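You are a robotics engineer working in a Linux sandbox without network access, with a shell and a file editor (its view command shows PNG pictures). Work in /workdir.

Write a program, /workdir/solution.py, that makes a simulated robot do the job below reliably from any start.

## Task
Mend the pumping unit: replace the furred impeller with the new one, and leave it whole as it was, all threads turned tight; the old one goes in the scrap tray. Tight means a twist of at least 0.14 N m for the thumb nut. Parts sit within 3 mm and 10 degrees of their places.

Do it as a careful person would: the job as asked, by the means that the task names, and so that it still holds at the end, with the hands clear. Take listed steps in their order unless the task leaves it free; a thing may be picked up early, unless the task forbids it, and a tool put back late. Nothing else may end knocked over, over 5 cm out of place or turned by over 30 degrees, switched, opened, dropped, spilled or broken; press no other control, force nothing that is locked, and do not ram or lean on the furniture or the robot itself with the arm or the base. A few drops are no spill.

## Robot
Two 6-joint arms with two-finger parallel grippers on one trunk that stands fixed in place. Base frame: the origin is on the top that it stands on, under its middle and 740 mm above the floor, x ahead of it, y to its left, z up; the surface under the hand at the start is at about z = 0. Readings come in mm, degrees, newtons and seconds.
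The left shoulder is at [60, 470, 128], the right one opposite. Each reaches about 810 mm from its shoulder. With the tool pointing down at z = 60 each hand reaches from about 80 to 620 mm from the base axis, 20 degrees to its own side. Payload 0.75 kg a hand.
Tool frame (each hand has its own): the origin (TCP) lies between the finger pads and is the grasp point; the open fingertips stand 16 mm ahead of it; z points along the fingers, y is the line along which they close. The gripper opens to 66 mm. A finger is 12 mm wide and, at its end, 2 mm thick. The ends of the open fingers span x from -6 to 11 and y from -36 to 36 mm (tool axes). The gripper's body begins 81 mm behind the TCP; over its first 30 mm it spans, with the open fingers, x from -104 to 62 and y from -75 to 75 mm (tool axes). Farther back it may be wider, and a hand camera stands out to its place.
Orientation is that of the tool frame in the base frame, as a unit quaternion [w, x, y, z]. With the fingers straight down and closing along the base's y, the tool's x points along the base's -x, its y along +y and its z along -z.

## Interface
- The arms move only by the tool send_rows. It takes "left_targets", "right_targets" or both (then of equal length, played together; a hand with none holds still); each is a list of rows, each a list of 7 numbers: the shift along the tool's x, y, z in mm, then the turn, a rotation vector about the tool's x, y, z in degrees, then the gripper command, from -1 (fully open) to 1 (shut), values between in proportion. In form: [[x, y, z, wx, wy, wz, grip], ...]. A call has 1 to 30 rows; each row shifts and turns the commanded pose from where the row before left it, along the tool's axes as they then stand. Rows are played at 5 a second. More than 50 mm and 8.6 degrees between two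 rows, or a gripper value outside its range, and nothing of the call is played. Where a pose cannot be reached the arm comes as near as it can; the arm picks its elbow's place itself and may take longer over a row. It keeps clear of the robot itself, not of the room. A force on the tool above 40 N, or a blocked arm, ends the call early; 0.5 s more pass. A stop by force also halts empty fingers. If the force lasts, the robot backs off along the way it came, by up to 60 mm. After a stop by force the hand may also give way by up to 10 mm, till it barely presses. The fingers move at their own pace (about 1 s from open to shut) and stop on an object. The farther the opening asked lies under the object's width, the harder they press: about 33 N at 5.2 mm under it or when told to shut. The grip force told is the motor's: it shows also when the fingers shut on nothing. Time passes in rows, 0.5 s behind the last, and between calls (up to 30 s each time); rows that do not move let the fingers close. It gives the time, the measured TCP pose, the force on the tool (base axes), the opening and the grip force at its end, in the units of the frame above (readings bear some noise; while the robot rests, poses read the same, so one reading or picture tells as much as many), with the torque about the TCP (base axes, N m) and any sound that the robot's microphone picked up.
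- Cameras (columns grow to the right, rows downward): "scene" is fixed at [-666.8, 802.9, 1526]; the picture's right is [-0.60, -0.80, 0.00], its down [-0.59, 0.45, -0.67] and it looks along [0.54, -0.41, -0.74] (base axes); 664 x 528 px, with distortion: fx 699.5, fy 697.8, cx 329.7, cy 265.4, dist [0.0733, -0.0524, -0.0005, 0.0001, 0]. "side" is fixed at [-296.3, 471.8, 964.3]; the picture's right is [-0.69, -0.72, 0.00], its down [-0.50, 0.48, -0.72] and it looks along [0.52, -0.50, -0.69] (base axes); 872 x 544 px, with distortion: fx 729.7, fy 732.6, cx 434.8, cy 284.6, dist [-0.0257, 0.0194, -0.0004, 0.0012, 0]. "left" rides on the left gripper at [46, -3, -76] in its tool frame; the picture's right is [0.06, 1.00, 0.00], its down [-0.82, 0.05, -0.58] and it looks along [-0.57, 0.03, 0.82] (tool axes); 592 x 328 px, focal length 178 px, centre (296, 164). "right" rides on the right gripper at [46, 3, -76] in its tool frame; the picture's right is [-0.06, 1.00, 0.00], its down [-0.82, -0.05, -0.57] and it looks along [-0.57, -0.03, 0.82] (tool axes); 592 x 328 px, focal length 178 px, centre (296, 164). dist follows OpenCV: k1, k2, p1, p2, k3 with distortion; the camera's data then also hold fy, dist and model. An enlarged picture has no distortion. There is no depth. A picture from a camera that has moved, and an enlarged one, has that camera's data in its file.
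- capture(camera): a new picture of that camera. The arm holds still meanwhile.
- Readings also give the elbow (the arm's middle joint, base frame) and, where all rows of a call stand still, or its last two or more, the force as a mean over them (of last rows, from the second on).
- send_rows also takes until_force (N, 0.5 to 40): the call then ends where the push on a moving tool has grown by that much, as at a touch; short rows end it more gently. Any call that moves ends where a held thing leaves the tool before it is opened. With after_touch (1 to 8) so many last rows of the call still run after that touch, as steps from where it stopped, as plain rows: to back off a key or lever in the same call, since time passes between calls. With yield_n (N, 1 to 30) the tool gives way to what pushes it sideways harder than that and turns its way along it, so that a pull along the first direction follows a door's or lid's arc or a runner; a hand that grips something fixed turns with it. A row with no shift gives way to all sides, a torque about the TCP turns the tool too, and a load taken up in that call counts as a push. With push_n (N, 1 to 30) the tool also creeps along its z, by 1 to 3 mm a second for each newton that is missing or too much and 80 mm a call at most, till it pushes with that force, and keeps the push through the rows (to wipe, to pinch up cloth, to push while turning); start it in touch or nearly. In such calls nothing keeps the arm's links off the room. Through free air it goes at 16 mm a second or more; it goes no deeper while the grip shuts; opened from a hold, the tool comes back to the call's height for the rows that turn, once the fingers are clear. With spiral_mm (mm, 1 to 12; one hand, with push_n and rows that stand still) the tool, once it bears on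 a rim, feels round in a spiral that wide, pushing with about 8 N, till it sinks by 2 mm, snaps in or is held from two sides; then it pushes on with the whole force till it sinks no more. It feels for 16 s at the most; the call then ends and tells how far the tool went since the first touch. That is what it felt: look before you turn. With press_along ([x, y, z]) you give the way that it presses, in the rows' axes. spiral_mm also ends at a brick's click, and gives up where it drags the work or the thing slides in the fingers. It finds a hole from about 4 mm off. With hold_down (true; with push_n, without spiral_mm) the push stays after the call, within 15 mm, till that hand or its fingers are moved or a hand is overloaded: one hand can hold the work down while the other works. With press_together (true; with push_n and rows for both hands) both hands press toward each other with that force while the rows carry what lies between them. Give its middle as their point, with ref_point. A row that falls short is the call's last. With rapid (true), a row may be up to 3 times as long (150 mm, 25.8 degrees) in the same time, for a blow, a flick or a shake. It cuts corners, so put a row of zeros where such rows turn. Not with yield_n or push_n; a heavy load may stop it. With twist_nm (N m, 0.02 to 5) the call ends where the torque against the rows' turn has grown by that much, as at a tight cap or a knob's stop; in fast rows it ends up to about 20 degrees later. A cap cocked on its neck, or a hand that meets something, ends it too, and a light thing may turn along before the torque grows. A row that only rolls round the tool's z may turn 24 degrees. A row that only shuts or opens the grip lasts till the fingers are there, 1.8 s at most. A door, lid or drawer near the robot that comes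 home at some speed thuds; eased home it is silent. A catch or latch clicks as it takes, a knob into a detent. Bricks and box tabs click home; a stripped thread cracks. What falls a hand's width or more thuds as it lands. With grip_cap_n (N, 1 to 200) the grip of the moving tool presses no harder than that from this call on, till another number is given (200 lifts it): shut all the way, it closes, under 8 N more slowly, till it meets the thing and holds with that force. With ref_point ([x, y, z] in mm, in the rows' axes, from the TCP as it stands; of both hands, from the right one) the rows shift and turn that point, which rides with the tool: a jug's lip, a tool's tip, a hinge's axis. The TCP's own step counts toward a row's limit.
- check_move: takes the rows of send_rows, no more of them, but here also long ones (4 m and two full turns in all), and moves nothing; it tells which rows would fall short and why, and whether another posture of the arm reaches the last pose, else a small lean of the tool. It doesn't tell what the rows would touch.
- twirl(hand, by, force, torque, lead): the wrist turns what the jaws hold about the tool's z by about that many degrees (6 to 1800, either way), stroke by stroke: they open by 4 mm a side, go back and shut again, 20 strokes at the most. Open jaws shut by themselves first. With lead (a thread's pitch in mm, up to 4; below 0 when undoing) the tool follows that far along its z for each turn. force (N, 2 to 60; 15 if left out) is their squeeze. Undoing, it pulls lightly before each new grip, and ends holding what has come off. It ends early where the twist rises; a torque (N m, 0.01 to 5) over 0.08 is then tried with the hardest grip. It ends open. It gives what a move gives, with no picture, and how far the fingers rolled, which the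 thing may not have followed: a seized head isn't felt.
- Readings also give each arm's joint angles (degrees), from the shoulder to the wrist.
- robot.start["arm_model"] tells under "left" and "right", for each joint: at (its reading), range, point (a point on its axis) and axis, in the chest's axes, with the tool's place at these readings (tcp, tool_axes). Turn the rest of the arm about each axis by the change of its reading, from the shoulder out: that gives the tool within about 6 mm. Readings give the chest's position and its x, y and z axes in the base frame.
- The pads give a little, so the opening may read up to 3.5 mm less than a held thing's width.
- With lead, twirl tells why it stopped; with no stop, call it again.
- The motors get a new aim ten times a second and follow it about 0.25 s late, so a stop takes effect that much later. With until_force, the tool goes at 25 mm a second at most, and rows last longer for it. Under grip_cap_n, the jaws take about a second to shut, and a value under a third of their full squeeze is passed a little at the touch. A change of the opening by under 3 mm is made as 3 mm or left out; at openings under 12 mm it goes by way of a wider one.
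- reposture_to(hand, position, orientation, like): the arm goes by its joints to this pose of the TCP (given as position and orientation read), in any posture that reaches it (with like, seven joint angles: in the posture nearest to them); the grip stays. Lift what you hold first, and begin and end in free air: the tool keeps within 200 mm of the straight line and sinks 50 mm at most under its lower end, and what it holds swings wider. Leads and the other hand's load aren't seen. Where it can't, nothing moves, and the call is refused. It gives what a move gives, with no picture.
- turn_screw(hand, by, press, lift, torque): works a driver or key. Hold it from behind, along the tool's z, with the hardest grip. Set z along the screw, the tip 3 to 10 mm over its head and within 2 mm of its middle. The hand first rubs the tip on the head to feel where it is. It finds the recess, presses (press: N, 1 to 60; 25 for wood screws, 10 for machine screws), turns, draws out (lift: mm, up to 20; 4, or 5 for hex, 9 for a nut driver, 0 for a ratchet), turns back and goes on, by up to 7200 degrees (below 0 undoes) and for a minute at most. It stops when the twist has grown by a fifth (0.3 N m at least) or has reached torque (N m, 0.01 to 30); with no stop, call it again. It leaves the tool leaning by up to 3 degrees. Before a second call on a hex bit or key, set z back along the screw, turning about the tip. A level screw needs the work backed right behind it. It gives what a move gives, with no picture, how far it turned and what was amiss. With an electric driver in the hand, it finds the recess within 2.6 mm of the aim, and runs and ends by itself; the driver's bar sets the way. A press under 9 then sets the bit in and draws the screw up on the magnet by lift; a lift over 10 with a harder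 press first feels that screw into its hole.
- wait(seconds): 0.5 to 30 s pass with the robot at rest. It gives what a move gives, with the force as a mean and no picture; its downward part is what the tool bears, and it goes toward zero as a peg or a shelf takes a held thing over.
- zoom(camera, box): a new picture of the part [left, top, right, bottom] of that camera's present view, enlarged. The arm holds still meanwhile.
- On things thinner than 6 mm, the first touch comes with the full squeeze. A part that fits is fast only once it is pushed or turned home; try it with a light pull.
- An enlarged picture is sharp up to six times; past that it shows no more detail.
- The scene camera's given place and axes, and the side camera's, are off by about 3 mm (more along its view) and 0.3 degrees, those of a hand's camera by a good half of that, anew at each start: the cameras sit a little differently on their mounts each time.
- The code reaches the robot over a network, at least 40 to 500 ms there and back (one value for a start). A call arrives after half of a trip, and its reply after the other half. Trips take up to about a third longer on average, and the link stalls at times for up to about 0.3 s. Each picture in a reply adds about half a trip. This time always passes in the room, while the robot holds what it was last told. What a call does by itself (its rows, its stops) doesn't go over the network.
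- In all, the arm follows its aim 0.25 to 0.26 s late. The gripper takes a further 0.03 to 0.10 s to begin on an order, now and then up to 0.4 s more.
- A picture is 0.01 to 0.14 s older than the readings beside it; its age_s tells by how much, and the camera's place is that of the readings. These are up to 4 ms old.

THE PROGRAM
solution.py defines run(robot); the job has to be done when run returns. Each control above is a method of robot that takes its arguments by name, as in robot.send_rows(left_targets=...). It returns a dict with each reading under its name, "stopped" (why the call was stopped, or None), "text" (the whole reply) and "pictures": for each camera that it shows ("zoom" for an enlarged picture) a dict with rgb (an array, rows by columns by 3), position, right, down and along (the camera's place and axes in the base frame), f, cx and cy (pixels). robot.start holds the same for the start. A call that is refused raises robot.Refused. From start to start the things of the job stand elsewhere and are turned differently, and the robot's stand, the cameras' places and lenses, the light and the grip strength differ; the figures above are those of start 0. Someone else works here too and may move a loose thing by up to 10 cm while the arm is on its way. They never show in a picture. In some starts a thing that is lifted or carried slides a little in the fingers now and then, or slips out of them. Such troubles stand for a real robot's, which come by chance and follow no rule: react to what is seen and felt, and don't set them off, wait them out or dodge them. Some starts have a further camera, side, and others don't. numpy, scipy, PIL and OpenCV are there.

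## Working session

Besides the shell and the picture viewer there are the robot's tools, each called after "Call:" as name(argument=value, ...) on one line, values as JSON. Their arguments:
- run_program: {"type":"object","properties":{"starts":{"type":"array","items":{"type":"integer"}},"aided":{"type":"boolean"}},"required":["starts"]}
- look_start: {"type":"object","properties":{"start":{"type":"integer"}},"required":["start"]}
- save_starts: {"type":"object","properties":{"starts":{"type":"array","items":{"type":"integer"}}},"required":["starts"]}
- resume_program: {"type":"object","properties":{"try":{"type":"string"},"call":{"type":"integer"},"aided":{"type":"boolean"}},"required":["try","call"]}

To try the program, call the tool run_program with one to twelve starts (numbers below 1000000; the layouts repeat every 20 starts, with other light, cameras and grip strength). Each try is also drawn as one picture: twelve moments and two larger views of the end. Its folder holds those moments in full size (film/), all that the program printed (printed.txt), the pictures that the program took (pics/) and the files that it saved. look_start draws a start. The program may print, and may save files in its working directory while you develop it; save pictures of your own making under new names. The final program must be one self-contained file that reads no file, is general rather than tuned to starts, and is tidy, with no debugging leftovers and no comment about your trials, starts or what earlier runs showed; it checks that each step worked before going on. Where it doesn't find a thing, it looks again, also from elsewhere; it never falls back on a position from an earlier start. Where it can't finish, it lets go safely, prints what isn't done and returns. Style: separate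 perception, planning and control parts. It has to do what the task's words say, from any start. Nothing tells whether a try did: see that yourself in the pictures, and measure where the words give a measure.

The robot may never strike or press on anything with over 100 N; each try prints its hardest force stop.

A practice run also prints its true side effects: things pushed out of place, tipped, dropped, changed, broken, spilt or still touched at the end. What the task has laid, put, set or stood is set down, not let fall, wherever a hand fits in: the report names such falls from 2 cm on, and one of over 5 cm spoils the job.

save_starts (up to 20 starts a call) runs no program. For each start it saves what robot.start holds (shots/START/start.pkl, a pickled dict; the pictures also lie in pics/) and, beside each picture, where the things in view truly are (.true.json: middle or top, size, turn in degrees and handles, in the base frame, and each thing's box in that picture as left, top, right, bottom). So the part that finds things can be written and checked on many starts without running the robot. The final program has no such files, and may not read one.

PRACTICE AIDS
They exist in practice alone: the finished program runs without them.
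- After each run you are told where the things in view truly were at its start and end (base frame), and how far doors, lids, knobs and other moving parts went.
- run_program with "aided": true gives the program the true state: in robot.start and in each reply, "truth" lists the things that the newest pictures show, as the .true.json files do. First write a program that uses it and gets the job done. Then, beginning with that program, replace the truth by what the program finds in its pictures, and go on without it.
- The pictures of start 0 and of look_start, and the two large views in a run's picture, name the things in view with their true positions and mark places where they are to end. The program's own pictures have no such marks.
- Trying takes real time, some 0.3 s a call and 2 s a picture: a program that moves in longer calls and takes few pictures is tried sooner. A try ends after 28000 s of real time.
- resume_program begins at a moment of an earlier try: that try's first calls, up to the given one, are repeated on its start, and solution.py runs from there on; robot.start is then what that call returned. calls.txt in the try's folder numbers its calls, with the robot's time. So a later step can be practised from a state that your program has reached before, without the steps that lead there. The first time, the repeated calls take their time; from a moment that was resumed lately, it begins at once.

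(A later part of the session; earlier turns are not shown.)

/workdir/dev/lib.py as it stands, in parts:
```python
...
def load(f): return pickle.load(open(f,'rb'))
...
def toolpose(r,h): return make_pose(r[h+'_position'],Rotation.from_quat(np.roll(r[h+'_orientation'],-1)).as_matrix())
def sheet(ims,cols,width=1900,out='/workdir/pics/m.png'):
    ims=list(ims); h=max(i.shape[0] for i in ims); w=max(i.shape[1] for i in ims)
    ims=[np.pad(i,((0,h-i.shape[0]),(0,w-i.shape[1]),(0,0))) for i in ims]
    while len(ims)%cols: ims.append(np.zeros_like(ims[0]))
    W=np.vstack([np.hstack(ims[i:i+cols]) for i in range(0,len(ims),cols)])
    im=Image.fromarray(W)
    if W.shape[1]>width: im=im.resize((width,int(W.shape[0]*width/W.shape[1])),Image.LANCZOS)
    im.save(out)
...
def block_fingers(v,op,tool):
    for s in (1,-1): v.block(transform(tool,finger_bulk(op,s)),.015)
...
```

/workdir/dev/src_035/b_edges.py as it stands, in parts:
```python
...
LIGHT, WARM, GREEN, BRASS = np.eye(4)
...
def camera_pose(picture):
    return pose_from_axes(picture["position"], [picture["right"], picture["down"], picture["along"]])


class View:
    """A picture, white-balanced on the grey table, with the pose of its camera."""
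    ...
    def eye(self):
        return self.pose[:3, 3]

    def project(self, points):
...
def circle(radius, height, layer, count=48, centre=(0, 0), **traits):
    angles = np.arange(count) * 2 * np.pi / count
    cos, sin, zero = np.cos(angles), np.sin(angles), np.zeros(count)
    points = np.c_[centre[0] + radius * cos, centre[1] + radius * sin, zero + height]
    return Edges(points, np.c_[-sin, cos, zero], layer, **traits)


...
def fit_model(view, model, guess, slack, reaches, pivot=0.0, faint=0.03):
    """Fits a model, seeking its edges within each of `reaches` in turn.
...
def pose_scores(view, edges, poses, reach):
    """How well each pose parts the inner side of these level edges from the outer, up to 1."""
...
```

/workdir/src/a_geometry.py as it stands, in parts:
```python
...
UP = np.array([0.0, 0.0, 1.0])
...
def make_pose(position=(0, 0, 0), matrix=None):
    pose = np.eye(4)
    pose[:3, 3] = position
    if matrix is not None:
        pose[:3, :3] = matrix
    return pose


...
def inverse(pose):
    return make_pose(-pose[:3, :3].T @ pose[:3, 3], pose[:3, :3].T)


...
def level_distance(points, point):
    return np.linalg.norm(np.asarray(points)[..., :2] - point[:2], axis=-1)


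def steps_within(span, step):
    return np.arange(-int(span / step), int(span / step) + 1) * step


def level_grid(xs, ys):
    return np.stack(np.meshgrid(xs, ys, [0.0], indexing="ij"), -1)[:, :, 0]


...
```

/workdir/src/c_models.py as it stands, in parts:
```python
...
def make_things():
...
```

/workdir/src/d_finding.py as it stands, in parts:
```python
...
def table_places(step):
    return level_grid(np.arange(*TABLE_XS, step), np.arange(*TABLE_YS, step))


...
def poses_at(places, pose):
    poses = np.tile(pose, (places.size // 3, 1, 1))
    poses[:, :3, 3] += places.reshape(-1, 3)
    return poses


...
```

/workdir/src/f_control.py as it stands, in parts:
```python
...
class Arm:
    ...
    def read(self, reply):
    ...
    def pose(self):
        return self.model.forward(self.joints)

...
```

```bash
cd /workdir && cat dev/hooks.py dev/lib.py dev/t24.py dev/pic.py dev/build.sh dev/L dev/x3.py; ls runs | tail -30; ls shots | head -30; nproc
```

```text
# ---- development hooks (not part of the final program) ----
import pickle, time, traceback, sys, os
np.set_printoptions(precision=1, suppress=True, linewidth=170)
LOG = open('log.txt', 'w'); REC = []; STATE = dict(n=0, t=0, truth={}, depth=0, fits=[])
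def log(*a): print(f"{STATE['n']:4d} {STATE['t']:6.1f}", ' ' * STATE['depth'], *a, file=LOG, flush=True)
class Spy:
    def __init__(s, robot): s.r = robot; s.start = robot.start; s.Refused = robot.Refused; s.keep('start', {}, robot.start)
    def keep(s, name, k, r):
        r2 = dict(r); r2['pictures'] = {c: {**p, 'rgb': cv2.imencode('.png', p['rgb'])[1]} for c, p in r['pictures'].items()}
        REC.append((name, k, r2)); STATE['t'] = r.get('t', STATE['t'])
        if r['pictures']: STATE['truth'] = {t['name']: t for t in r.get('truth', [])}; STATE['pic'] = STATE['n']
    def __getattr__(s, name):
        def call(**k):
            r = getattr(s.r, name)(**k); STATE['n'] += 1; s.keep(name, k, r)
            extra = [l for l in r['text'].split('\n') if not l.startswith(('right_', 'left_', 'chest', 't:', 'stops so far', 'left joints', 'right joints'))] if name == 'send_rows' else []
            if extra: log('!!', ' | '.join(extra)[:300])
            return r
        return call
def brief(x):
    if isinstance(x, np.ndarray) and x.shape == (4, 4): return f"<{x[0,3]:.1f} {x[1,3]:.1f} {x[2,3]:.1f} y{yaw_of(x):.1f} t{tilt_of(x):.1f}>"
    if isinstance(x, Fit): return f"{brief(x.pose)} {x.share:.2f}/{x.count}"
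    if isinstance(x, Thing): return x.name
    if isinstance(x, Arm): return x.side
    if isinstance(x, (float, np.floating)): return f'{x:.2f}'
    if isinstance(x, np.ndarray) and x.ndim > 1: return '.'
    if isinstance(x, (int, str, bool, type(None), np.ndarray, np.bool_)): return str(x)
    return '.'
def trace(cls, names, after=None):
    for name in names:
        if not hasattr(cls, name): continue
        def wrapper(self, *a, _f=getattr(cls, name), _n=name, **k):
            if not after: log(_n, *map(brief, a)); STATE['depth'] += 1
            try: r = _f(self, *a, **k)
            except Exception as e:
                log(_n, 'raised', repr(e)); raise
            finally:
                if not after: STATE['depth'] -= 1
            if after: log(_n, after(self, a, r))
            return r
        setattr(cls, name, wrapper)
def armstate(arm, a, r):
    e = f"err {-difference(arm.model.within_reach(a[0]), arm.pose)}" if a and isinstance(a[0], np.ndarray) and a[0].shape == (4, 4) else ' '.join(map(brief, a))
    return f"{arm.side[0]} {e} at {brief(arm.pose)} F{arm.force} tw {arm.twist:.2f} o {arm.opening:.1f} q6 {arm.joints[5]:.0f} {'' if r is None else r}"
trace(Arm, ['move', 'settle', 'shut', 'relax', 'roll', 'strain', 'set_opening'], armstate)
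trace(Bench, [n for n, f in vars(Bench).items() if callable(f) and n not in ('__init__', 'use', 'arm_for', 'rest')])
trace(Repair, [n for n, f in vars(Repair).items() if callable(f) and n not in ('__init__', 'on_pump', 'outward_yaw', 'home_yaw', 'steps', 'attempt', 'trace')])
def true_of(name):
    t = STATE['truth'].get(name)
    return '' if t is None or 'centre' not in t else f"TRUE {t['centre'][:2]} z{t['foot_top_z'][0]} y{t['yaw']} t{t['tilt']}"
def spy_fit(name):
    f = globals()[name]
    def wrapper(view, *a, **k):
        STATE['in'] = STATE.get('in', 0) + 1
        try: r = f(view, *a, **k)
        finally: STATE['in'] -= 1
        if not STATE['in']:
            thing = a[0] if a and isinstance(a[0], Thing) else None
            if name == 'measure': log('* pump top off by', transform(r.pose, UP * 170) - transform(a[1], UP * 170), brief(r)[-20:])
            else: log('*', name, *map(brief, a[:2]), '->', brief(r), true_of(thing.name if thing else 'strainer'))
            STATE['fits'].append(dict(fn=name, n=STATE.get('pic'), cam=view.pose.copy(), f=view.focal, thing=thing and thing.name, args=[x for x in a if isinstance(x, (np.ndarray, list, float))],
                pose=getattr(r, 'pose', r), share=getattr(r, 'share', 1), truth=STATE['truth'], blocked=np.packbits(view.blocked), fingers=STATE.get('fingers')))
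        return r
    globals()[name] = wrapper
for _n in [n for n in list(globals()) if n.startswith('measure') and n != 'measure_mount'] + ['find_pump']: spy_fit(_n)
_look = Arm.look
def look(self, *a, **k):
    STATE['fingers'] = (self.pose, self.opening); return _look(self, *a, **k)
Arm.look = look
SNAPS = {}
def snapshot(rep, label):
    b = rep.bench
    if b.table is None: return
    arms = {a.side: {**{k: copy.deepcopy(v) for k, v in vars(a).items() if isinstance(v, (np.ndarray, float, int))}, 'model': dict(vars(a.model)), 'held': a.held and a.held.name} for a in b.arms}
    SNAPS[STATE['n']] = dict(label=label, arms=arms, things={t.name: (copy.deepcopy(t.pose), t.lost) for t in b.things}, key_yaw=rep.key_yaw, main=b.main.side, table=(b.table.pump.copy(), np.packbits(b.table.bare)), leaflet=b.table.leaflet)
for _n in ('remove', 'scrap', 'refit', 'enter', 'press_home', 'screw_on', 'tighten', 'unscrew'):
    def _w(self, *a, _f=getattr(Repair, _n), _n=_n):
        snapshot(self, ' '.join([_n, *map(brief, a)])); return _f(self, *a)
    setattr(Repair, _n, _w)
def restore(robot, run, n):
    d = pickle.load(open(f'/workdir/runs/{run}/rec.pkl', 'rb')); start = d['rec'][0][2]; s = d['snaps'][n]
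    robot.start = {**start, 'pictures': {c: {**p, 'rgb': cv2.imdecode(p['rgb'], 1)} for c, p in start['pictures'].items()}}
    REC[:] = [d['rec'][0]] + [None] * n; STATE['n'] = n
    rep = Repair(robot); b = rep.bench; named = {t.name: t for t in b.things}
    for name, (pose, lost) in s['things'].items(): named[name].pose, named[name].lost = pose, lost
    for a in b.arms:
        v = dict(s['arms'][a.side]); a.model = copy.copy(a.nominal); vars(a.model).update(v.pop('model')); a.held = named.get(v.pop('held')); vars(a).update(v)
    b.main, b.helper = sorted(b.arms, key=lambda a: a.side != s['main']); rep.key_yaw = s['key_yaw']
    b.table = Table(s['table'][0], b.things); b.table.bare = np.unpackbits(s['table'][1])[:b.table.bare.size].reshape(b.table.bare.shape).astype(bool); b.table.leaflet = s.get('leaflet'); b.table.learn([])
    log('resumed at', s['label']); return rep
def go_on(rep, first):
    steps = rep.steps()[first:]
    while steps and rep.attempt(steps[0][1]): steps.pop(0)
    rep.attempt(rep.withdraw); print('left:', [n for n, _ in steps])
_run = run
def run(robot):
    t0 = time.time()
    try: _run(Spy(robot))
    except Exception: log(traceback.format_exc()); print(traceback.format_exc()[-600:])
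    finally:
        pickle.dump(dict(rec=REC, fits=STATE['fits'], snaps=SNAPS), open('rec.pkl', 'wb'))
        print('calls', STATE['n'], 'sim', STATE['t'], 'real', round(time.time() - t0), 'cpu', round(time.process_time()))
import sys,pickle,glob,json,time
sys.path.insert(0,'/workdir/dev')
for _f in sorted(glob.glob('/workdir/src/*.py')): exec(compile(open(_f).read(),_f,'exec'))
from PIL import Image
np.set_printoptions(precision=2,suppress=True,linewidth=170)
def load(f): return pickle.load(open(f,'rb'))
campose=camera_pose
def toolpose(r,h): return make_pose(r[h+'_position'],Rotation.from_quat(np.roll(r[h+'_orientation'],-1)).as_matrix())
def sheet(ims,cols,width=1900,out='/workdir/pics/m.png'):
    ims=list(ims); h=max(i.shape[0] for i in ims); w=max(i.shape[1] for i in ims)
    ims=[np.pad(i,((0,h-i.shape[0]),(0,w-i.shape[1]),(0,0))) for i in ims]
    while len(ims)%cols: ims.append(np.zeros_like(ims[0]))
    W=np.vstack([np.hstack(ims[i:i+cols]) for i in range(0,len(ims),cols)])
    im=Image.fromarray(W)
    if W.shape[1]>width: im=im.resize((width,int(W.shape[0]*width/W.shape[1])),Image.LANCZOS)
    im.save(out)
def overlay(view,pose,model,reach=1.,scale=1,gain=None,match=True,text=''):
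    im=view.raw.astype(np.float32); g=gain or 170/np.percentile(im,80)
    im=np.clip(im*g,0,255).astype(np.uint8); im[view.blocked>0]=(im[view.blocked>0]*.6+[0,0,60]).astype(np.uint8)
    im=cv2.resize(im,None,fx=scale,fy=scale,interpolation=cv2.INTER_CUBIC)
    if model is not None:
        e=model(transform(inverse(pose),view.eye)) if callable(model) else model; px=view.project(transform(pose,e.points))
        pl,n,c=match_edges(view,pose,e,reach)
        f=lambda p:tuple(int(x) for x in np.clip(((p+.5)*scale-.5)*16,-1e6,1e6))
        tol=np.maximum(1.2,.3*view.focal[0]/np.linalg.norm(transform(pose,e.points)-view.eye,axis=1))
        for p,q,cc,t in zip(px,pl,c,tol):
            if not np.isfinite(cc): continue
            ok=cc>.03
            cv2.circle(im,f(p),20,(255,255,0) if ok and np.linalg.norm(p-q)<t else (255,0,255),-1,cv2.LINE_AA,4)
    if text: cv2.putText(im,text,(4,16),0,.5,(0,0,0),3); cv2.putText(im,text,(4,16),0,.5,(0,255,255),1)
    return im
def mount(h):
    s=1 if h=='left' else -1
    return make_pose([46.5,-2.75*s,-75.45],Rotation.from_matrix([[0.06*s,-0.8168,-0.5738],[0.9982,0.0491*s,0.0343*s],[0,-0.5748,0.8183]]).as_matrix())
def block_fingers(v,op,tool):
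    for s in (1,-1): v.block(transform(tool,finger_bulk(op,s)),.015)
def fit_mount(pic,h,op):
    v=View(pic,mount(h))
    f=fit_model(v,partial(finger_edges,op),np.eye(4),[3,3,3,.01,.01,.01],[8,5,3,1.5,1])
    return inverse(f.pose)@mount(h)
def truth0(n):
    T={}
    for f in glob.glob(f'/workdir/shots/{n%20}/**/*.true.json',recursive=True):
        for t in json.load(open(f))['things']: T[t['name']]=t
    return T
def bundle(items,model,G,free,reach=2.,iters=3,slack=(30,30,30,10,10,10),pivot=0,prior=3.):
    """items: list of [view,pose,model]; refines G[free] and the poses in place"""
    for it in range(iters):
        H=np.eye(len(free))/prior**2; g=np.zeros(len(free)); keep=[]; tot=[]
        for item in items:
            v,pose=item[:2]; mdl=item[2] if len(item)>2 else model
            sl=item[3] if len(item)>3 else slack
            eye=transform(inverse(pose),v.eye); e=mdl(eye,G)
            pl,n,c=match_edges(v,pose,e,reach); ok=np.nan_to_num(c)>.04
            if ok.sum()<10: keep.append(None); continue
            res=lambda P,pts:np.sum((v.project(transform(P,pts))-pl)*n,1)[ok]
            r=res(pose,e.points); w=1/(1+(r/(.35*reach+.4))**2)**2; tot+=list(r)
            at=lambda x,pose=pose:nudged(pose,x,pivot)
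            Jp=np.array([res(at(s),e.points)-r for s in np.eye(6)*1e-3]).T/1e-3
            Jg=[]
            for k in free:
                e2=mdl(eye,{**G,k:G[k]+1e-6})
                Jg.append((res(pose,e2.points)-r)/1e-6 if len(e2)==len(e) else 0*r)
            Jg=np.array(Jg).T.reshape(len(r),len(free))
            A=Jp.T@(Jp*w[:,None])+np.diag(np.array(sl,float)**-2); B=Jp.T@(Jg*w[:,None]); a=Jp.T@(w*r)
            Ai=np.linalg.inv(A)
            H+=Jg.T@(Jg*w[:,None])-B.T@Ai@B; g+=Jg.T@(w*r)-B.T@Ai@a; keep.append((Ai,B,a,at))
        dG=-np.linalg.solve(H,g) if free else np.zeros(0)
        for k,x in zip(free,dG): G[k]+=x
        for item,kp in zip(items,keep):
            if kp: Ai,B,a,at=kp; item[1]=at(-Ai@(a+B@dG))
    sd=np.sqrt(np.diag(np.linalg.inv(H)))*.5 if free else []
    print('med|r| %.2f n %d'%(np.median(np.abs(tot)),len(tot)),' '.join(f'{k}={G[k]:.2f}±{s:.2f}' for k,s in zip(free,sd)))
def recview(d,fit):
    name,k,r=d['rec'][fit['n']]; p=list(r['pictures'].values())[0] if len(r['pictures'])==1 else None
    v=View({**p,'rgb':cv2.imdecode(p['rgb'],1)},fit['cam']); v.blocked=np.unpackbits(fit['blocked'])[:v.blocked.size].reshape(v.blocked.shape); return v
def rectify(v,pose,z,half=30,ppm=10):
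    g=(np.arange(2*half*ppm)+.5)/ppm-half; P=np.stack([*np.meshgrid(g,-g),np.full((len(g),len(g)),z)],-1)
    px=v.project(transform(pose,P)).astype(np.float32); im=cv2.remap(v.raw,px,None,cv2.INTER_CUBIC); im=np.clip(im*(200/np.percentile(im,95)),0,255).astype(np.uint8)
    for t in range(-half,half,5):
        for s in range(-half,half,5): cv2.circle(im,((t+half)*ppm,(s+half)*ppm),2 if t and s else 3,(0,255,255),-1)
    return im
import sys; sys.path.insert(0,'dev')
from lib import *
ims=[]
for run in sorted(glob.glob('runs/038_*')):
    d=load(run+'/rec.pkl'); s=d['rec'][0][2]
    for h in ('left','right'):
        p=s['pictures'][h]; p={**p,'rgb':cv2.imdecode(p['rgb'],1)}; given=inverse(toolpose(s,h))@camera_pose(p); op=s[h+'_opening']
        v=View(p,given); fit=fit_model(v,partial(finger_edges,op),np.eye(4),[3,3,3,.01,.01,.01],[8,5,3,1.5,1])
        m=inverse(fit.pose)@given if fit.good else given
        # later zoomed views
        out=[]
        for f in d['fits']:
            if f['fn'] in('measure_part','measure_on_table','measure_on_pump') and f['fingers'] is not None and d['rec'][f['n']][1].get('camera')==h:
                q=list(d['rec'][f['n']][2]['pictures'].values())[0]; w=View({**q,'rgb':cv2.imdecode(q['rgb'],1)},given)
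                g=fit_model(w,partial(finger_edges,f['fingers'][1]),np.eye(4),[3,3,3,.01,.01,.01],[8,5,3,1.5,1,.7])
                if g.share>.7 and g.count>45: out.append(-g.pose[:3,3])
        print(run[9:],h,'start',-fit.pose[:3,3],'%.2f/%d'%(fit.share,fit.count),'zooms',len(out),np.median(out,0) if out else '',np.std(out,0) if out else '')
        if run.endswith(('47','45','41')): ims.append(overlay(v,fit.pose,partial(finger_edges,op),scale=1.6))
sheet(ims,2)
#!/usr/bin/env python3
# pic.py RUN:n ... : pictures of these calls, with the fit drawn if there was one
import sys; sys.path.insert(0,'/workdir/dev')
from lib import *
ims=[]; D={}; things={t.name:t for t in make_things()}
for a in sys.argv[1:]:
    run,ns=a.split(':'); d=D.setdefault(run,None) or load(f'/workdir/runs/{run}/rec.pkl'); D[run]=d
    for n in map(int,ns.split(',')):
        fits=[f for f in d['fits'] if f['n']==n]
        if fits and isinstance(fits[-1]['pose'],np.ndarray):
            f=fits[-1]; v=recview(d,f); m=things[f['thing']].model if f['thing'] else (open_pump_edges if f['fn']=='measure' else whole_pump_edges)
            im=overlay(v,f['pose'],m,text=f"{run[4:]} {n} {f['fn']} {f['share']:.2f}")
        else:
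            p=list(d['rec'][n][2]['pictures'].values())[0]; im=overlay(View({**p,'rgb':cv2.imdecode(p['rgb'],1)}),None,None,text=f'{run[4:]} {n}')
        s=min(640/im.shape[1],440/im.shape[0]); ims.append(cv2.resize(im,None,fx=s,fy=s,interpolation=cv2.INTER_AREA))
sheet(ims,min(3,len(ims)))
#!/bin/bash
cd /workdir; cat src/*.py > solution.py; [ "$1" = dev ] && cat dev/hooks.py $2 >> solution.py; python3 -m py_compile solution.py && wc -l solution.py
#!/bin/bash
# L runglob from to [grep-v pattern]
grep -v '^ \[' /workdir/runs/$1/log.txt | awk -v a=$2 -v b=$3 '$1>=a && $1<=b' | sed 's/stops so far: [0-9]*, the hardest at [0-9]* N//' | grep -v "!! *$\|set_opening\|relax\|sight_pump\|measure_hold\|let_go${4:+\|$4}" | sed 's/  */ /g' | cut -c1-150
def _run(robot):
    rep = restore(robot, '035_start9', 268)
    for a in rep.bench.arms: a.mount = shifted(a.mount, [0.9, 0, 0])
    go_on(rep, 6)
029_start20
029_start21
029_start22
029_start25
029_start26
029_start28
029_start32
029_start33
029_start35
029_start37
030_start0
031_start0
032_start0
033_start0
033_start9
034_start0
035_start0
035_start13
035_start5
035_start9
036_start9
037_start9
038_start41
038_start44
038_start45
038_start46
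038_start47
038_start53
038_start54
038_start58
0
1
10
11
12
13
14
15
16
17
18
19
2
3
4
5
6
7
8
9
2
```

```bash
cd /workdir && cat > dev/t25.py <<'E'
import sys; sys.path.insert(0,'dev')
from lib import *
S=[]
for n in range(20): S.append((f's{n}',load(f'shots/{n}/start.pkl')))
for run in sorted(glob.glob('runs/038_*')):
    s=load(run+'/rec.pkl')['rec'][0][2]; s={**s,'pictures':{c:{**p,'rgb':cv2.imdecode(p['rgb'],1)} for c,p in s['pictures'].items()}}; S.append((run[9:],s))
for name,s in S:
    o=''
    for h in ('left','right'):
        p=s['pictures'][h]; given=inverse(toolpose(s,h))@camera_pose(p); op=s[h+'_opening']
        v=View(p,given); m=partial(finger_edges,op); t=time.process_time()
        f0=fit_model(v,m,np.eye(4),[3,3,3,.01,.01,.01],[8,5,3,1.5,1])
        fits=[fit_model(v,m,make_pose(sh),[3,3,3,.01,.01,.01],[5,3,1.5,1]) for sh in itertools.product((-3,0,3),repeat=3)]
        f=max(fits,key=lambda f:f.count*f.share)
        o+=f' | {h[0]} {f0.share:.2f} {f.pose[:3,3]} {f.share:.2f}/{f.count} d{np.linalg.norm(f.pose[:3,3]-f0.pose[:3,3]):.1f}'
    print(name,o,'%.2f'%(time.process_time()-t))
E
python3 dev/t25.py; dev/L 038_start53 200 216
```

```text
s0  | l 0.86 [-1.43  1.42  2.12] 0.86/72 d0.0 | r 1.00 [-2.03  0.73  1.4 ] 1.00/84 d0.0 0.42
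s1  | l 0.98 [ 1.52 -1.86 -4.35] 0.98/82 d0.0 | r 1.00 [-0.49 -0.51 -1.64] 1.00/84 d0.0 0.41
s2  | l 0.99 [ 1.21 -1.51 -1.81] 0.99/83 d0.0 | r 1.00 [ 0.68  0.47 -1.65] 1.00/84 d0.0 0.43
s3  | l 0.99 [ 1.1  -1.36 -0.83] 0.99/83 d0.0 | r 1.00 [ 1.36 -1.13  1.69] 1.00/84 d0.0 0.40
s4  | l 0.99 [ 1.01 -0.72 -4.21] 0.99/83 d0.0 | r 0.94 [ 1.3   0.41 -1.36] 0.94/79 d0.0 0.42
s5  | l 1.00 [-2.11  0.25 -0.47] 1.00/84 d0.0 | r 1.00 [-0.22  2.09 -1.98] 1.00/84 d0.0 0.37
s6  | l 1.00 [-0.56  1.07 -0.69] 1.00/84 d0.0 | r 0.94 [-1.69  0.97  0.57] 0.95/80 d0.0 0.38
s7  | l 1.00 [ 1.9   1.   -4.46] 1.00/84 d0.0 | r 0.89 [ 0.23  1.37 -2.31] 0.95/80 d0.1 0.36
s8  | l 0.96 [ 1.03 -0.93 -3.12] 0.98/82 d0.2 | r 1.00 [-3.16 -0.1   4.31] 1.00/84 d0.0 0.40
s9  | l 0.94 [ 3.44 -1.91 -0.4 ] 0.94/79 d0.0 | r 1.00 [-0.13 -1.34 -0.68] 1.00/84 d0.0 0.41
s10  | l 1.00 [-0.85 -1.31 -2.08] 1.00/84 d0.0 | r 1.00 [-2.18 -0.72  4.07] 1.00/84 d0.0 0.38
s11  | l 1.00 [ 2.48  0.88 -2.08] 1.00/84 d0.0 | r 1.00 [-0.07  0.45 -0.54] 1.00/84 d0.0 0.42
s12  | l 0.98 [ 0.68  0.15 -1.06] 0.98/82 d0.0 | r 1.00 [ 1.95 -0.81 -1.2 ] 1.00/84 d0.0 0.38
s13  | l 1.00 [-2.7  -2.45  2.61] 1.00/84 d0.0 | r 1.00 [ 0.47  0.81 -0.16] 1.00/84 d0.0 0.42
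s14  | l 0.95 [ 1.21 -1.01 -0.88] 0.95/80 d0.0 | r 0.98 [-1.75  2.07  0.01] 0.98/82 d0.0 0.37
s15  | l 1.00 [-1.19  0.92  0.14] 1.00/84 d0.0 | r 0.98 [ 0.74 -0.03 -0.46] 0.98/82 d0.0 0.42
s16  | l 0.99 [-0.1  -0.99 -1.76] 1.00/84 d0.0 | r 1.00 [-0.06 -1.47 -0.03] 1.00/84 d0.0 0.39
s17  | l 1.00 [-2.17  0.7  -0.24] 1.00/84 d0.0 | r 0.93 [-1.11  1.81  0.17] 0.93/78 d0.0 0.42
s18  | l 1.00 [ 2.51 -1.36 -2.73] 1.00/84 d0.0 | r 1.00 [-0.25 -1.21 -2.09] 1.00/84 d0.0 0.39
s19  | l 0.99 [ 3.37  0.35 -1.22] 0.99/83 d0.0 | r 1.00 [-2.13 -1.66  1.51] 1.00/84 d0.0 0.41
start41  | l 0.90 [ 0.09 -1.32  0.67] 0.92/77 d0.0 | r 1.00 [0.76 0.27 0.87] 1.00/84 d0.0 0.36
start44  | l 0.95 [ 0.49  0.13 -0.6 ] 0.95/80 d0.0 | r 1.00 [ 0.48 -1.75 -0.39] 1.00/84 d0.0 0.36
start45  | l 1.00 [-3.62 -0.61 -1.94] 1.00/84 d0.0 | r 1.00 [ 1.34 -0.64 -0.24] 1.00/84 d0.0 0.36
start46  | l 0.88 [ 3.94 -0.39 -4.29] 0.88/74 d0.0 | r 1.00 [-0.84 -0.77  1.22] 1.00/84 d0.0 0.39
start47  | l 0.63 [-2.88 -3.54  2.69] 0.96/81 d8.6 | r 0.95 [ 2.5  -0.98  0.53] 0.95/80 d0.0 0.39
start53  | l 1.00 [ 0.19  0.35 -1.58] 1.00/84 d0.0 | r 1.00 [ 0.59  1.13 -3.2 ] 1.00/84 d0.0 0.35
start54  | l 0.99 [ 3.04 -0.77 -3.46] 0.99/83 d0.0 | r 1.00 [ 0.    0.71 -0.77] 1.00/84 d0.0 0.37
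start58  | l 0.89 [-0.75  0.64 -0.01] 0.98/82 d0.2 | r 1.00 [ 0.2   1.4  -1.57] 1.00/84 d0.0 0.41
 200 379.9 * measure_on_table furred impeller <162.5 -253.5 0.0 y14.7 t0.0> -> <162.5 -253.7 5.0 y15.1 t0.3> 0.94/176 TRUE [163.0, -259.0] z4.0 y-75.0
 200 379.9 refit new impeller
 200 379.9 remove new impeller
 200 379.9 fetch new impeller
 200 379.9 find new impeller
 200 379.9 look_for right new impeller [343.9 -66.2 0. ]
 201 384.6 move r err [-1.9 2. -2. -0.4 0.5 0.2] at <342.0 -64.2 303.0 y54.3 t8.6> F[ -9.8 -12.7 -11. ] tw 0.04 o 30.0 q6 -0 
 202 384.6 fixed_views
 205 387.8 move r err [ 0.7 0.3 1.6 0.1 -0.1 -0.2] at <342.8 -63.8 306.6 y54.2 t8.7> F[ -9.6 -12.5 -10.8] tw 0.01 o 30.0 q6 -0 
 206 392.4 move r err [-4.2 -2.8 -1.5 1.8 -0.6 -0.2] at <225.8 -472.5 328.5 y-0.2 t1.9> F[ 5.7 -0.7 5.6] tw 0.02 o 30.0 q6 -5 
 206 392.4 look_for left new impeller [ 26. 351. 0.]
 207 397.9 move l err [-0.3 -2.1 -4.6 0.8 -0.9 -0. ] at <9.2 280.7 300.4 y-103.7 t1.2> F[ 1.8 4.3 -4.8] tw -0.05 o 65.9 q6 -1 
 208 397.9 look_for left new impeller [ 78. 344.5 0. ]
 209 400.6 move l err [-0.1 -1.1 -0.3 -0.2 0.3 -0.2] at <88.3 278.7 304.7 y-81.1 t0.4> F[-1.3 3.2 -4.1] tw 0.03 o 65.9 q6 -0 
 211 402.8 move l err [-0.2 -0.3 0.2 -0.1 0.1 -0. ] at <88.1 278.4 305.2 y-81.1 t0.5> F[-1.6 3.6 -5.9] tw 0.02 o 65.9 q6 -0 
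 212 407.1 move l err [ 0.2 3.1 -0.7 -0.8 0.5 -0. ] at <230.2 473.4 329.3 y-0.0 t0.9> F[-4.2 -1. -5. ] tw -0.00 o 65.9 q6 -1 
 212 407.1 look_for right new impeller [ 104. -513.5 0. ]
 213 410.2 move r err [ 0.4 -2. -1.7 0.6 0. 0.1] at <189.7 -614.2 303.3 y-49.0 t0.6> F[-3. 4.3 -5.8] tw 0.06 o 30.0 q6 -1 
 214 410.2 look_for right new impeller [140. 0. 0.]
 215 417.3 move r err [ 1.8 3.1 -13.5 -1.8 -0.4 -0.5] at <141.8 3.1 291.5 y79.5 t2.6> F[ -2.9 -15.4 -10.3] tw 0.01 o 30.0 q6 0 
 216 417.3 look_for right new impeller [ 140. -220. 0.]
```

```bash
cd /workdir && grep -n "new impeller" runs/038_start53/log.txt | cut -c1-190 | head -50; dev/pic.py 038_start53:202,203,204
```

```text
36:  23   52.0   find new impeller
37:  23   52.0    look_for right new impeller [ 149.5 -364.     0. ]
39:  26   55.9     * measure_on_table new impeller <143.0 -201.5 0.0 y-0.0 t0.0> -> <146.0 -201.1 -0.3 y0.0 t0.0> 0.14/13 TRUE [345.0, -74.0] z0.0 y129.0 t0
40:  26   55.9    look_for right new impeller [ 130.  -344.5    0. ]
42:  29   58.4     * measure_on_table new impeller <143.0 -201.5 0.0 y-0.0 t0.0> -> <146.0 -202.3 0.3 y-0.0 t0.0> 0.16/15 TRUE [345.0, -74.0] z0.0 y129.0 t0
43:  29   58.4    look_for right new impeller [ 104. -338.    0.]
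45:  32   61.0     * measure_on_table new impeller <143.0 -208.0 0.0 y-0.0 t0.0> -> <144.4 -207.8 0.0 y0.0 t0.0> 0.12/12 TRUE [345.0, -74.0] z0.0 y129.0 t0
46:  32   61.0    look_for right new impeller [140.   0.   0.]
48:  34   64.7    look_for right new impeller [ 140. -220.    0.]
50:  37   68.0     * measure_on_table new impeller <143.0 -208.0 0.0 y-0.0 t0.0> -> <143.9 -207.6 -0.1 y0.0 t0.0> 0.12/12 TRUE [345.0, -74.0] z0.0 y129.0 t0
53:  39   74.8    look_for left new impeller [140. 220.   0.]
57:  43   86.1    look_for right new impeller [ 140. -380.    0.]
59:  46   89.0     * measure_on_table new impeller <143.0 -201.5 0.0 y-0.0 t0.0> -> <144.8 -202.0 -0.3 y-0.0 t0.0> 0.14/13 TRUE [345.0, -74.0] z0.0 y129.0 t0
62:  48   94.5    look_for left new impeller [140. 380.   0.]
66:  52  102.9    look_for right new impeller [300.   0.   0.]
68:  54  107.6    look_for right new impeller [ 300. -220.    0.]
70:  57  110.6     * measure_on_table new impeller <221.0 -253.5 0.0 y-0.0 t0.0> -> <220.8 -252.7 -0.1 y0.0 t0.0> 0.23/14 TRUE [345.0, -74.0] z0.0 y129.0 t0
71:  58  110.6     * measure_on_table new impeller <344.5 -71.5 0.0 y-0.0 t0.0> -> <343.9 -66.2 0.1 y39.7 t0.2> 0.84/153 TRUE [345.0, -74.0] z0.0 y129.0 t0
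269: 200  379.9  refit new impeller
270: 200  379.9   remove new impeller
271: 200  379.9   fetch new impeller
272: 200  379.9    find new impeller
273: 200  379.9     look_for right new impeller [343.9 -66.2   0. ]
278: 206  392.4     look_for left new impeller [ 26. 351.   0.]
280: 208  397.9     look_for left new impeller [ 78.  344.5   0. ]
284: 212  407.1     look_for right new impeller [ 104.  -513.5    0. ]
286: 214  410.2     look_for right new impeller [140.   0.   0.]
288: 216  417.3     look_for right new impeller [ 140. -220.    0.]
290: 219  420.6      * measure_on_table new impeller <143.0 -208.0 0.0 y39.7 t0.0> -> <144.6 -204.6 -0.0 y39.7 t0.0> 0.17/16 TRUE [345.0, -74.0] z0.0 y129.0 t0
291: 220  420.6      * measure_on_table new impeller <156.0 -143.0 0.0 y39.7 t0.0> -> <156.1 -143.3 -0.0 y39.7 t0.0> 0.11/11 TRUE [345.0, -74.0] z0.0 y129.0 t0
292: 221  420.6      * measure_on_table new impeller <110.5 -84.5 0.0 y39.7 t0.0> -> <113.5 -77.7 0.0 y39.7 t0.0> 0.20/9 TRUE [345.0, -74.0] z0.0 y129.0 t0
295: 223  428.1     look_for left new impeller [140. 220.   0.]
299: 227  439.4     look_for right new impeller [ 140. -380.    0.]
301: 230  442.3      * measure_on_table new impeller <143.0 -201.5 0.0 y39.7 t0.0> -> <143.5 -202.9 -0.2 y39.7 t0.1> 0.15/14 TRUE [345.0, -74.0] z0.0 y129.0 t0
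304: 232  448.0     look_for left new impeller [140. 380.   0.]
308: 236  456.4     look_for right new impeller [300.   0.   0.]
310: 238  461.1     look_for right new impeller [ 300. -220.    0.]
312: 241  464.1      * measure_on_table new impeller <221.0 -253.5 0.0 y39.7 t0.0> -> <213.2 -252.2 -0.1 y39.7 t0.0> 0.20/11 TRUE [345.0, -74.0] z0.0 y129.0 t0
313: 242  464.1      * measure_on_table new impeller <143.0 -143.0 0.0 y39.7 t0.0> -> <145.5 -140.2 0.2 y39.7 t0.1> 0.18/17 TRUE [345.0, -74.0] z0.0 y129.0 t0
316: 244  470.5     look_for left new impeller [300. 220.   0.]
320: 248  479.8     look_for right new impeller [ 300. -380.    0.]
322: 251  482.0      * measure_on_table new impeller <221.0 -247.0 0.0 y39.7 t0.0> -> <220.1 -249.2 0.1 y39.7 t0.0> 0.16/15 TRUE [345.0, -74.0] z0.0 y129.0 t0
325: 253  486.9     look_for left new impeller [300. 380.   0.]
327: 255  489.2     find raised Trouble('the new impeller is nowhere to be seen')
328: 255  489.2    fetch raised Trouble('the new impeller is nowhere to be seen')
329: 255  489.2   refit raised Trouble('the new impeller is nowhere to be seen')
331: 255  489.2  refit new impeller
332: 255  489.2   remove new impeller
333: 255  489.2   fetch new impeller
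334: 255  489.2    find new impeller
```

View /workdir/pics/m.png

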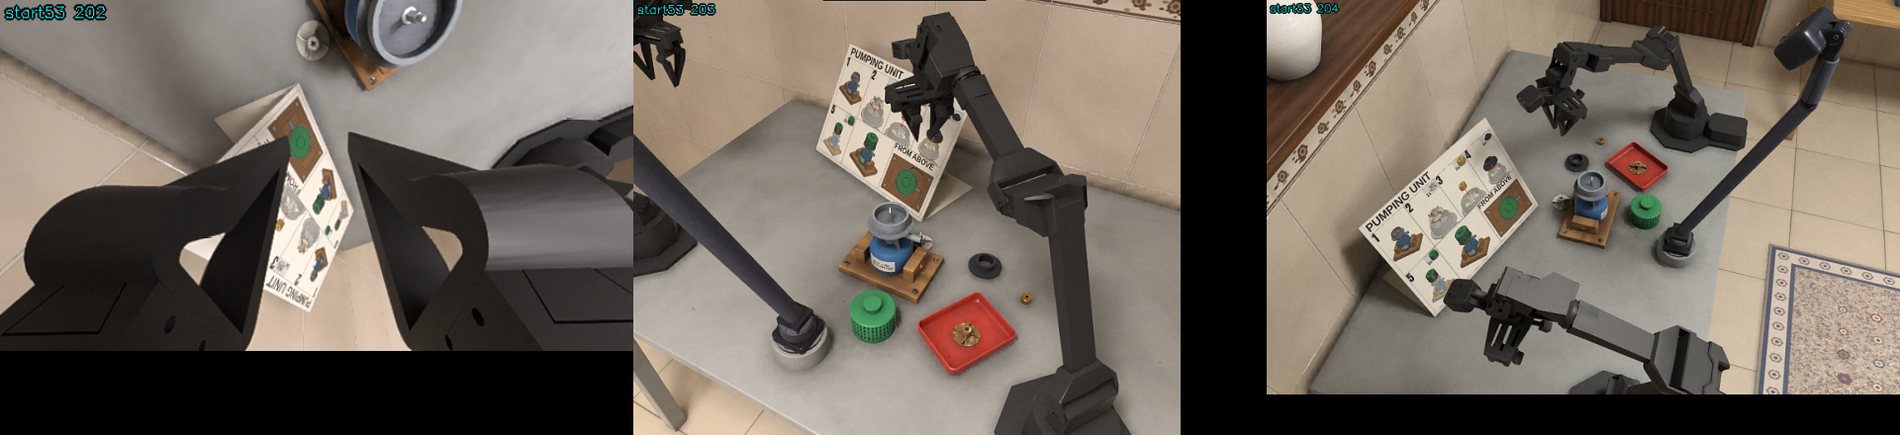

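```bash
cd /workdir && cat > dev/t26.py <<'E'
import sys; sys.path.insert(0,'dev')
from lib import *
things={t.name:t for t in make_things()}
R={k:[] for k in things}; ims=[]
for run in sorted(glob.glob('runs/038_*')+glob.glob('runs/035_*')):
    d=load(run+'/rec.pkl'); 
    for n,rec in enumerate(d['rec']):
        if rec is None or rec[0]!='capture' or rec[1]['camera'] not in('left','right'): continue
        r=rec[2]; p=list(r['pictures'].values())[0]; v=View({**p,'rgb':cv2.imdecode(p['rgb'],1)}); h=rec[1]['camera']
        block_fingers(v,r[h+'_opening'],toolpose(r,h))
        for t in r.get('truth',[]):
            th=things.get(t['name'])
            if th is None or 'centre' not in t or t['foot_top_z'][0]>3: continue
            c=np.r_[t['centre'][:2],0]
            if level_distance(c,v.eye)>260: continue
            px=v.project(c+UP*th.rim)
            if not (15<px[0]<577 and 15<px[1]<313) or v.blocked[int(px[1]),int(px[0])]: continue
            places=table_places(max(4,th.radius/4)).reshape(-1,3); places=places[level_distance(places,c)<200]
            sc=pose_scores(v,circle(th.radius,th.rim,th.colour,16),poses_at(places,np.eye(4)),.36*th.radius)
            near=level_distance(places,c)<35; best=sc[near].max(); bp=places[near][sc[near].argmax()]
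            rank=0; s2=sc.copy(); s2[level_distance(places,bp)<th.radius]=0
            while s2.max()>best: rank+=1; s2[level_distance(places,places[s2.argmax()])<th.radius]=0
            R[t['name']].append((round(best,2),rank,run[9:],n))
            if best<.5 and 'impeller' in t['name'] or best<.45:
                x,y=px.astype(int); im=np.pad(v.raw,((60,60),(60,60),(0,0)))[y+10:y+110,x+10:x+110]; im=cv2.resize(im,None,fx=2,fy=2); cv2.putText(im,f'{run[14:]} {n} {best:.2f} r{rank}',(2,14),0,.5,(0,255,255),1); ims.append(im)
for k,v in R.items(): print(k,len(v),np.median([x[0] for x in v]),[(float(a),b) for a,b,*_ in sorted(v)[:12]])
sheet(ims[:36],9)
E
python3 dev/t26.py
```

```text
Traceback (most recent call last):
  File "/workdir/dev/t26.py", line 10, in <module>
    block_fingers(v,r[h+'_opening'],toolpose(r,h))
                    ~^^^^^^^^^^^^^^
KeyError: 'left_opening'
```

View /workdir/pics/m.png

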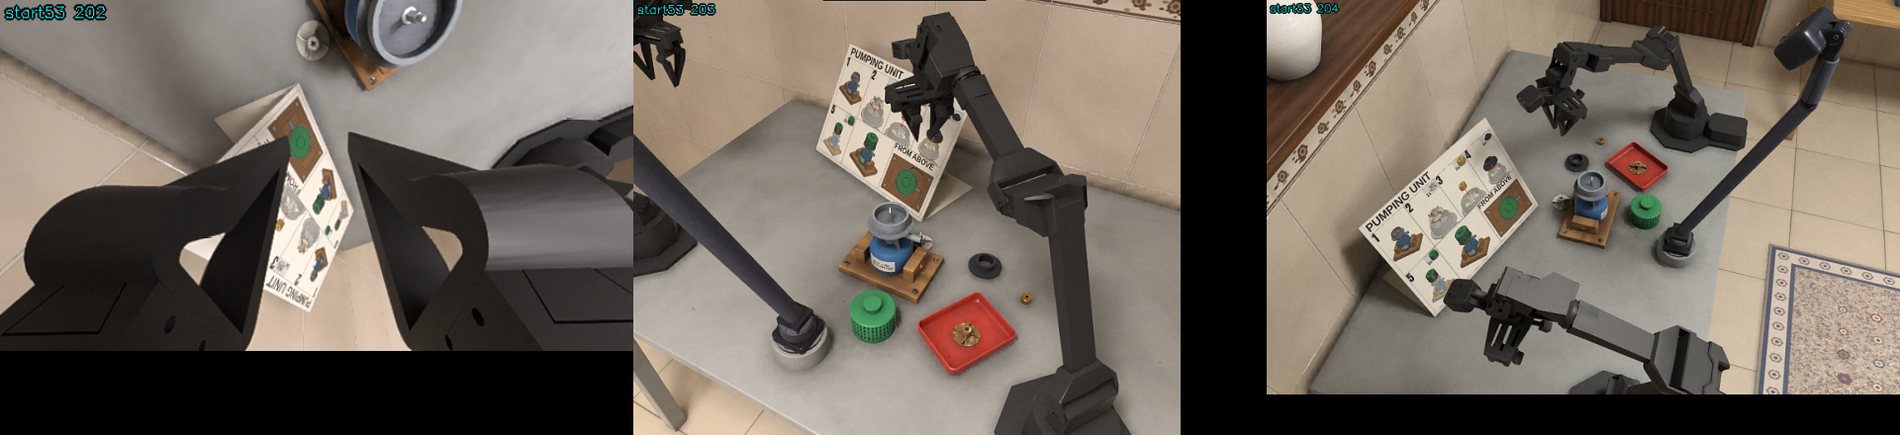

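```bash
cd /workdir && python3 - <<'E'
s=open('dev/t26.py').read()
s=s.replace("""        if rec is None or rec[0]!='capture'""","""        if rec is not None and 'left_opening' in rec[2]: last=rec[2]
        if rec is None or rec[0]!='capture'""").replace("block_fingers(v,r[h+'_opening'],toolpose(r,h))","block_fingers(v,last[h+'_opening'],toolpose(last,h))")
open('dev/t26.py','w').write(s)
E
python3 dev/t26.py
```

```text
strainer 56 0.915 [(0.5, 0), (0.52, 0), (0.52, 0), (0.54, 0), (0.55, 0), (0.64, 0), (0.64, 1), (0.68, 0), (0.75, 0), (0.76, 0), (0.77, 0), (0.77, 0)]
inlet cover 59 0.98 [(0.27, 13), (0.58, 3), (0.59, 2), (0.63, 0), (0.66, 0), (0.68, 0), (0.68, 0), (0.68, 0), (0.68, 0), (0.68, 0), (0.71, 1), (0.74, 0)]
thumb nut 37 0.96 [(0.36, 10), (0.36, 11), (0.37, 9), (0.38, 6), (0.38, 8), (0.39, 5), (0.53, 1), (0.66, 0), (0.91, 0), (0.93, 0), (0.93, 0), (0.93, 0)]
furred impeller 14 1.0 [(0.97, 0), (1.0, 0), (1.0, 0), (1.0, 0), (1.0, 0), (1.0, 0), (1.0, 0), (1.0, 0), (1.0, 0), (1.0, 0), (1.0, 0), (1.0, 0)]
new impeller 126 0.68 [(0.18, 32), (0.21, 26), (0.23, 27), (0.26, 16), (0.27, 18), (0.28, 11), (0.29, 13), (0.31, 11), (0.33, 11), (0.35, 7), (0.36, 9), (0.37, 9)]
scrap tray 104 0.555 [(0.09, 12), (0.1, 11), (0.1, 11), (0.19, 1), (0.22, 0), (0.22, 1), (0.25, 0), (0.29, 0), (0.29, 0), (0.29, 0), (0.29, 0), (0.29, 0)]
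```

View /workdir/pics/m.png

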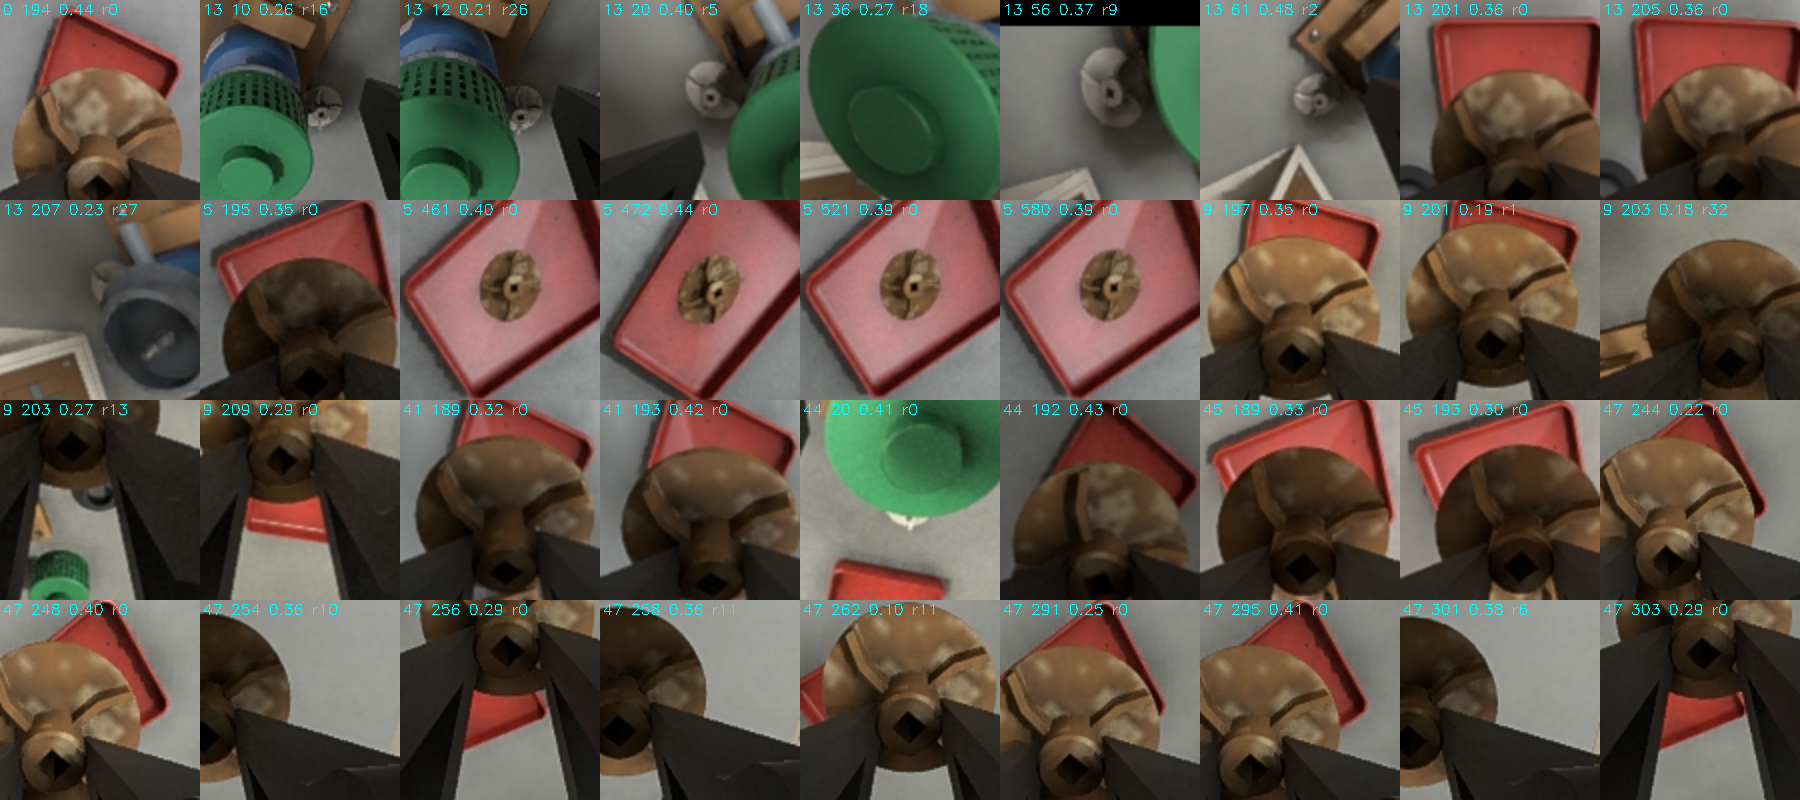

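```bash
cd /workdir && cat > dev/t27.py <<'E'
import sys; sys.path.insert(0,'dev')
from lib import *
th=make_things()[4]; C=[]
for run in sorted(glob.glob('runs/038_*')+glob.glob('runs/035_*')):
    d=load(run+'/rec.pkl'); 
    for n,rec in enumerate(d['rec']):
        if rec is not None and 'left_opening' in rec[2]: last=rec[2]
        if rec is None or rec[0]!='capture' or rec[1]['camera'] not in('left','right'): continue
        r=rec[2]; p=list(r['pictures'].values())[0]; v=View({**p,'rgb':cv2.imdecode(p['rgb'],1)}); h=rec[1]['camera']
        if last[h+'_opening']<25: continue
        block_fingers(v,last[h+'_opening'],toolpose(last,h))
        for t in r.get('truth',[]):
            if t['name']!=th.name or t['foot_top_z'][0]>3: continue
            c=np.r_[t['centre'][:2],0]
            if level_distance(c,v.eye)>220: continue
            px=v.project(c+UP*th.rim)
            if not (15<px[0]<577 and 15<px[1]<313) or v.blocked[int(px[1]),int(px[0])]: continue
            C.append((v,c,run[14:],n))
print(len(C))
for label,col,reach,step,cnt in (('now',LIGHT,9.4,6.5,16),('r5',LIGHT,5,4,16),('r5 24',LIGHT,5,3,24),('r3.5',LIGHT,3.5,3,24),('r5+w',LIGHT+3*WARM,5,4,16),('r9+w',LIGHT+3*WARM,9.4,6.5,16),('r7',LIGHT,7,4,16)):
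    out=[]
    for v,c,run,n in C:
        places=level_grid(c[0]+steps_within(180,step)+1,c[1]+steps_within(180,step)+2).reshape(-1,3)
        sc=pose_scores(v,circle(th.radius,th.rim,col,cnt),poses_at(places,np.eye(4)),reach)
        near=level_distance(places,c)<35; best=sc[near].max(); bp=places[near][sc[near].argmax()]
        rank=0; s2=sc.copy(); s2[level_distance(places,bp)<th.radius]=0
        while s2.max()>best: rank+=1; s2[level_distance(places,places[s2.argmax()])<th.radius]=0
        out.append((best,rank,s2[level_distance(places,bp)>40].max()))
    o=np.array(out); print(label,'med %.2f'%np.median(o[:,0]),'p10 %.2f'%np.percentile(o[:,0],10),'rank0',(o[:,1]==0).sum(),'rank<3',(o[:,1]<3).sum(),'false med %.2f'%np.median(o[:,2]),[(C[i][2],C[i][3],int(o[i,1])) for i in np.where(o[:,1]>=3)[0]])
E
python3 dev/t27.py
```

```text
90
now med 0.70 p10 0.38 rank0 64 rank<3 78 false med 0.48 [('13', 10, 18), ('13', 12, 12), ('13', 20, 3), ('13', 36, 17), ('13', 56, 9), ('53', 10, 9), ('53', 12, 12), ('53', 20, 5), ('53', 34, 11), ('53', 54, 9), ('53', 238, 8), ('58', 18, 3)]
r5 med 0.78 p10 0.53 rank0 82 rank<3 88 false med 0.48 [('13', 36, 17), ('53', 34, 17)]
r5 24 med 0.83 p10 0.54 rank0 84 rank<3 88 false med 0.48 [('13', 36, 16), ('53', 34, 15)]
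r3.5 med 0.76 p10 0.49 rank0 82 rank<3 86 false med 0.43 [('13', 12, 3), ('13', 36, 16), ('53', 34, 22), ('53', 216, 6)]
r5+w med 0.89 p10 0.62 rank0 69 rank<3 82 false med 0.66 [('13', 18, 3), ('13', 36, 19), ('13', 61, 12), ('53', 18, 3), ('53', 34, 18), ('53', 56, 10), ('53', 216, 12), ('53', 238, 8)]
r9+w med 0.89 p10 0.59 rank0 58 rank<3 76 false med 0.69 [('13', 18, 10), ('13', 36, 17), ('13', 56, 3), ('13', 61, 9), ('13', 226, 4), ('53', 18, 11), ('53', 34, 14), ('53', 54, 4), ('53', 56, 7), ('53', 202, 3), ('53', 216, 6), ('53', 238, 7), ('53', 259, 4), ('58', 18, 5)]
r7 med 0.79 p10 0.47 rank0 76 rank<3 84 false med 0.49 [('13', 10, 6), ('13', 12, 3), ('13', 36, 15), ('53', 12, 4), ('53', 34, 9), ('53', 54, 3)]
```

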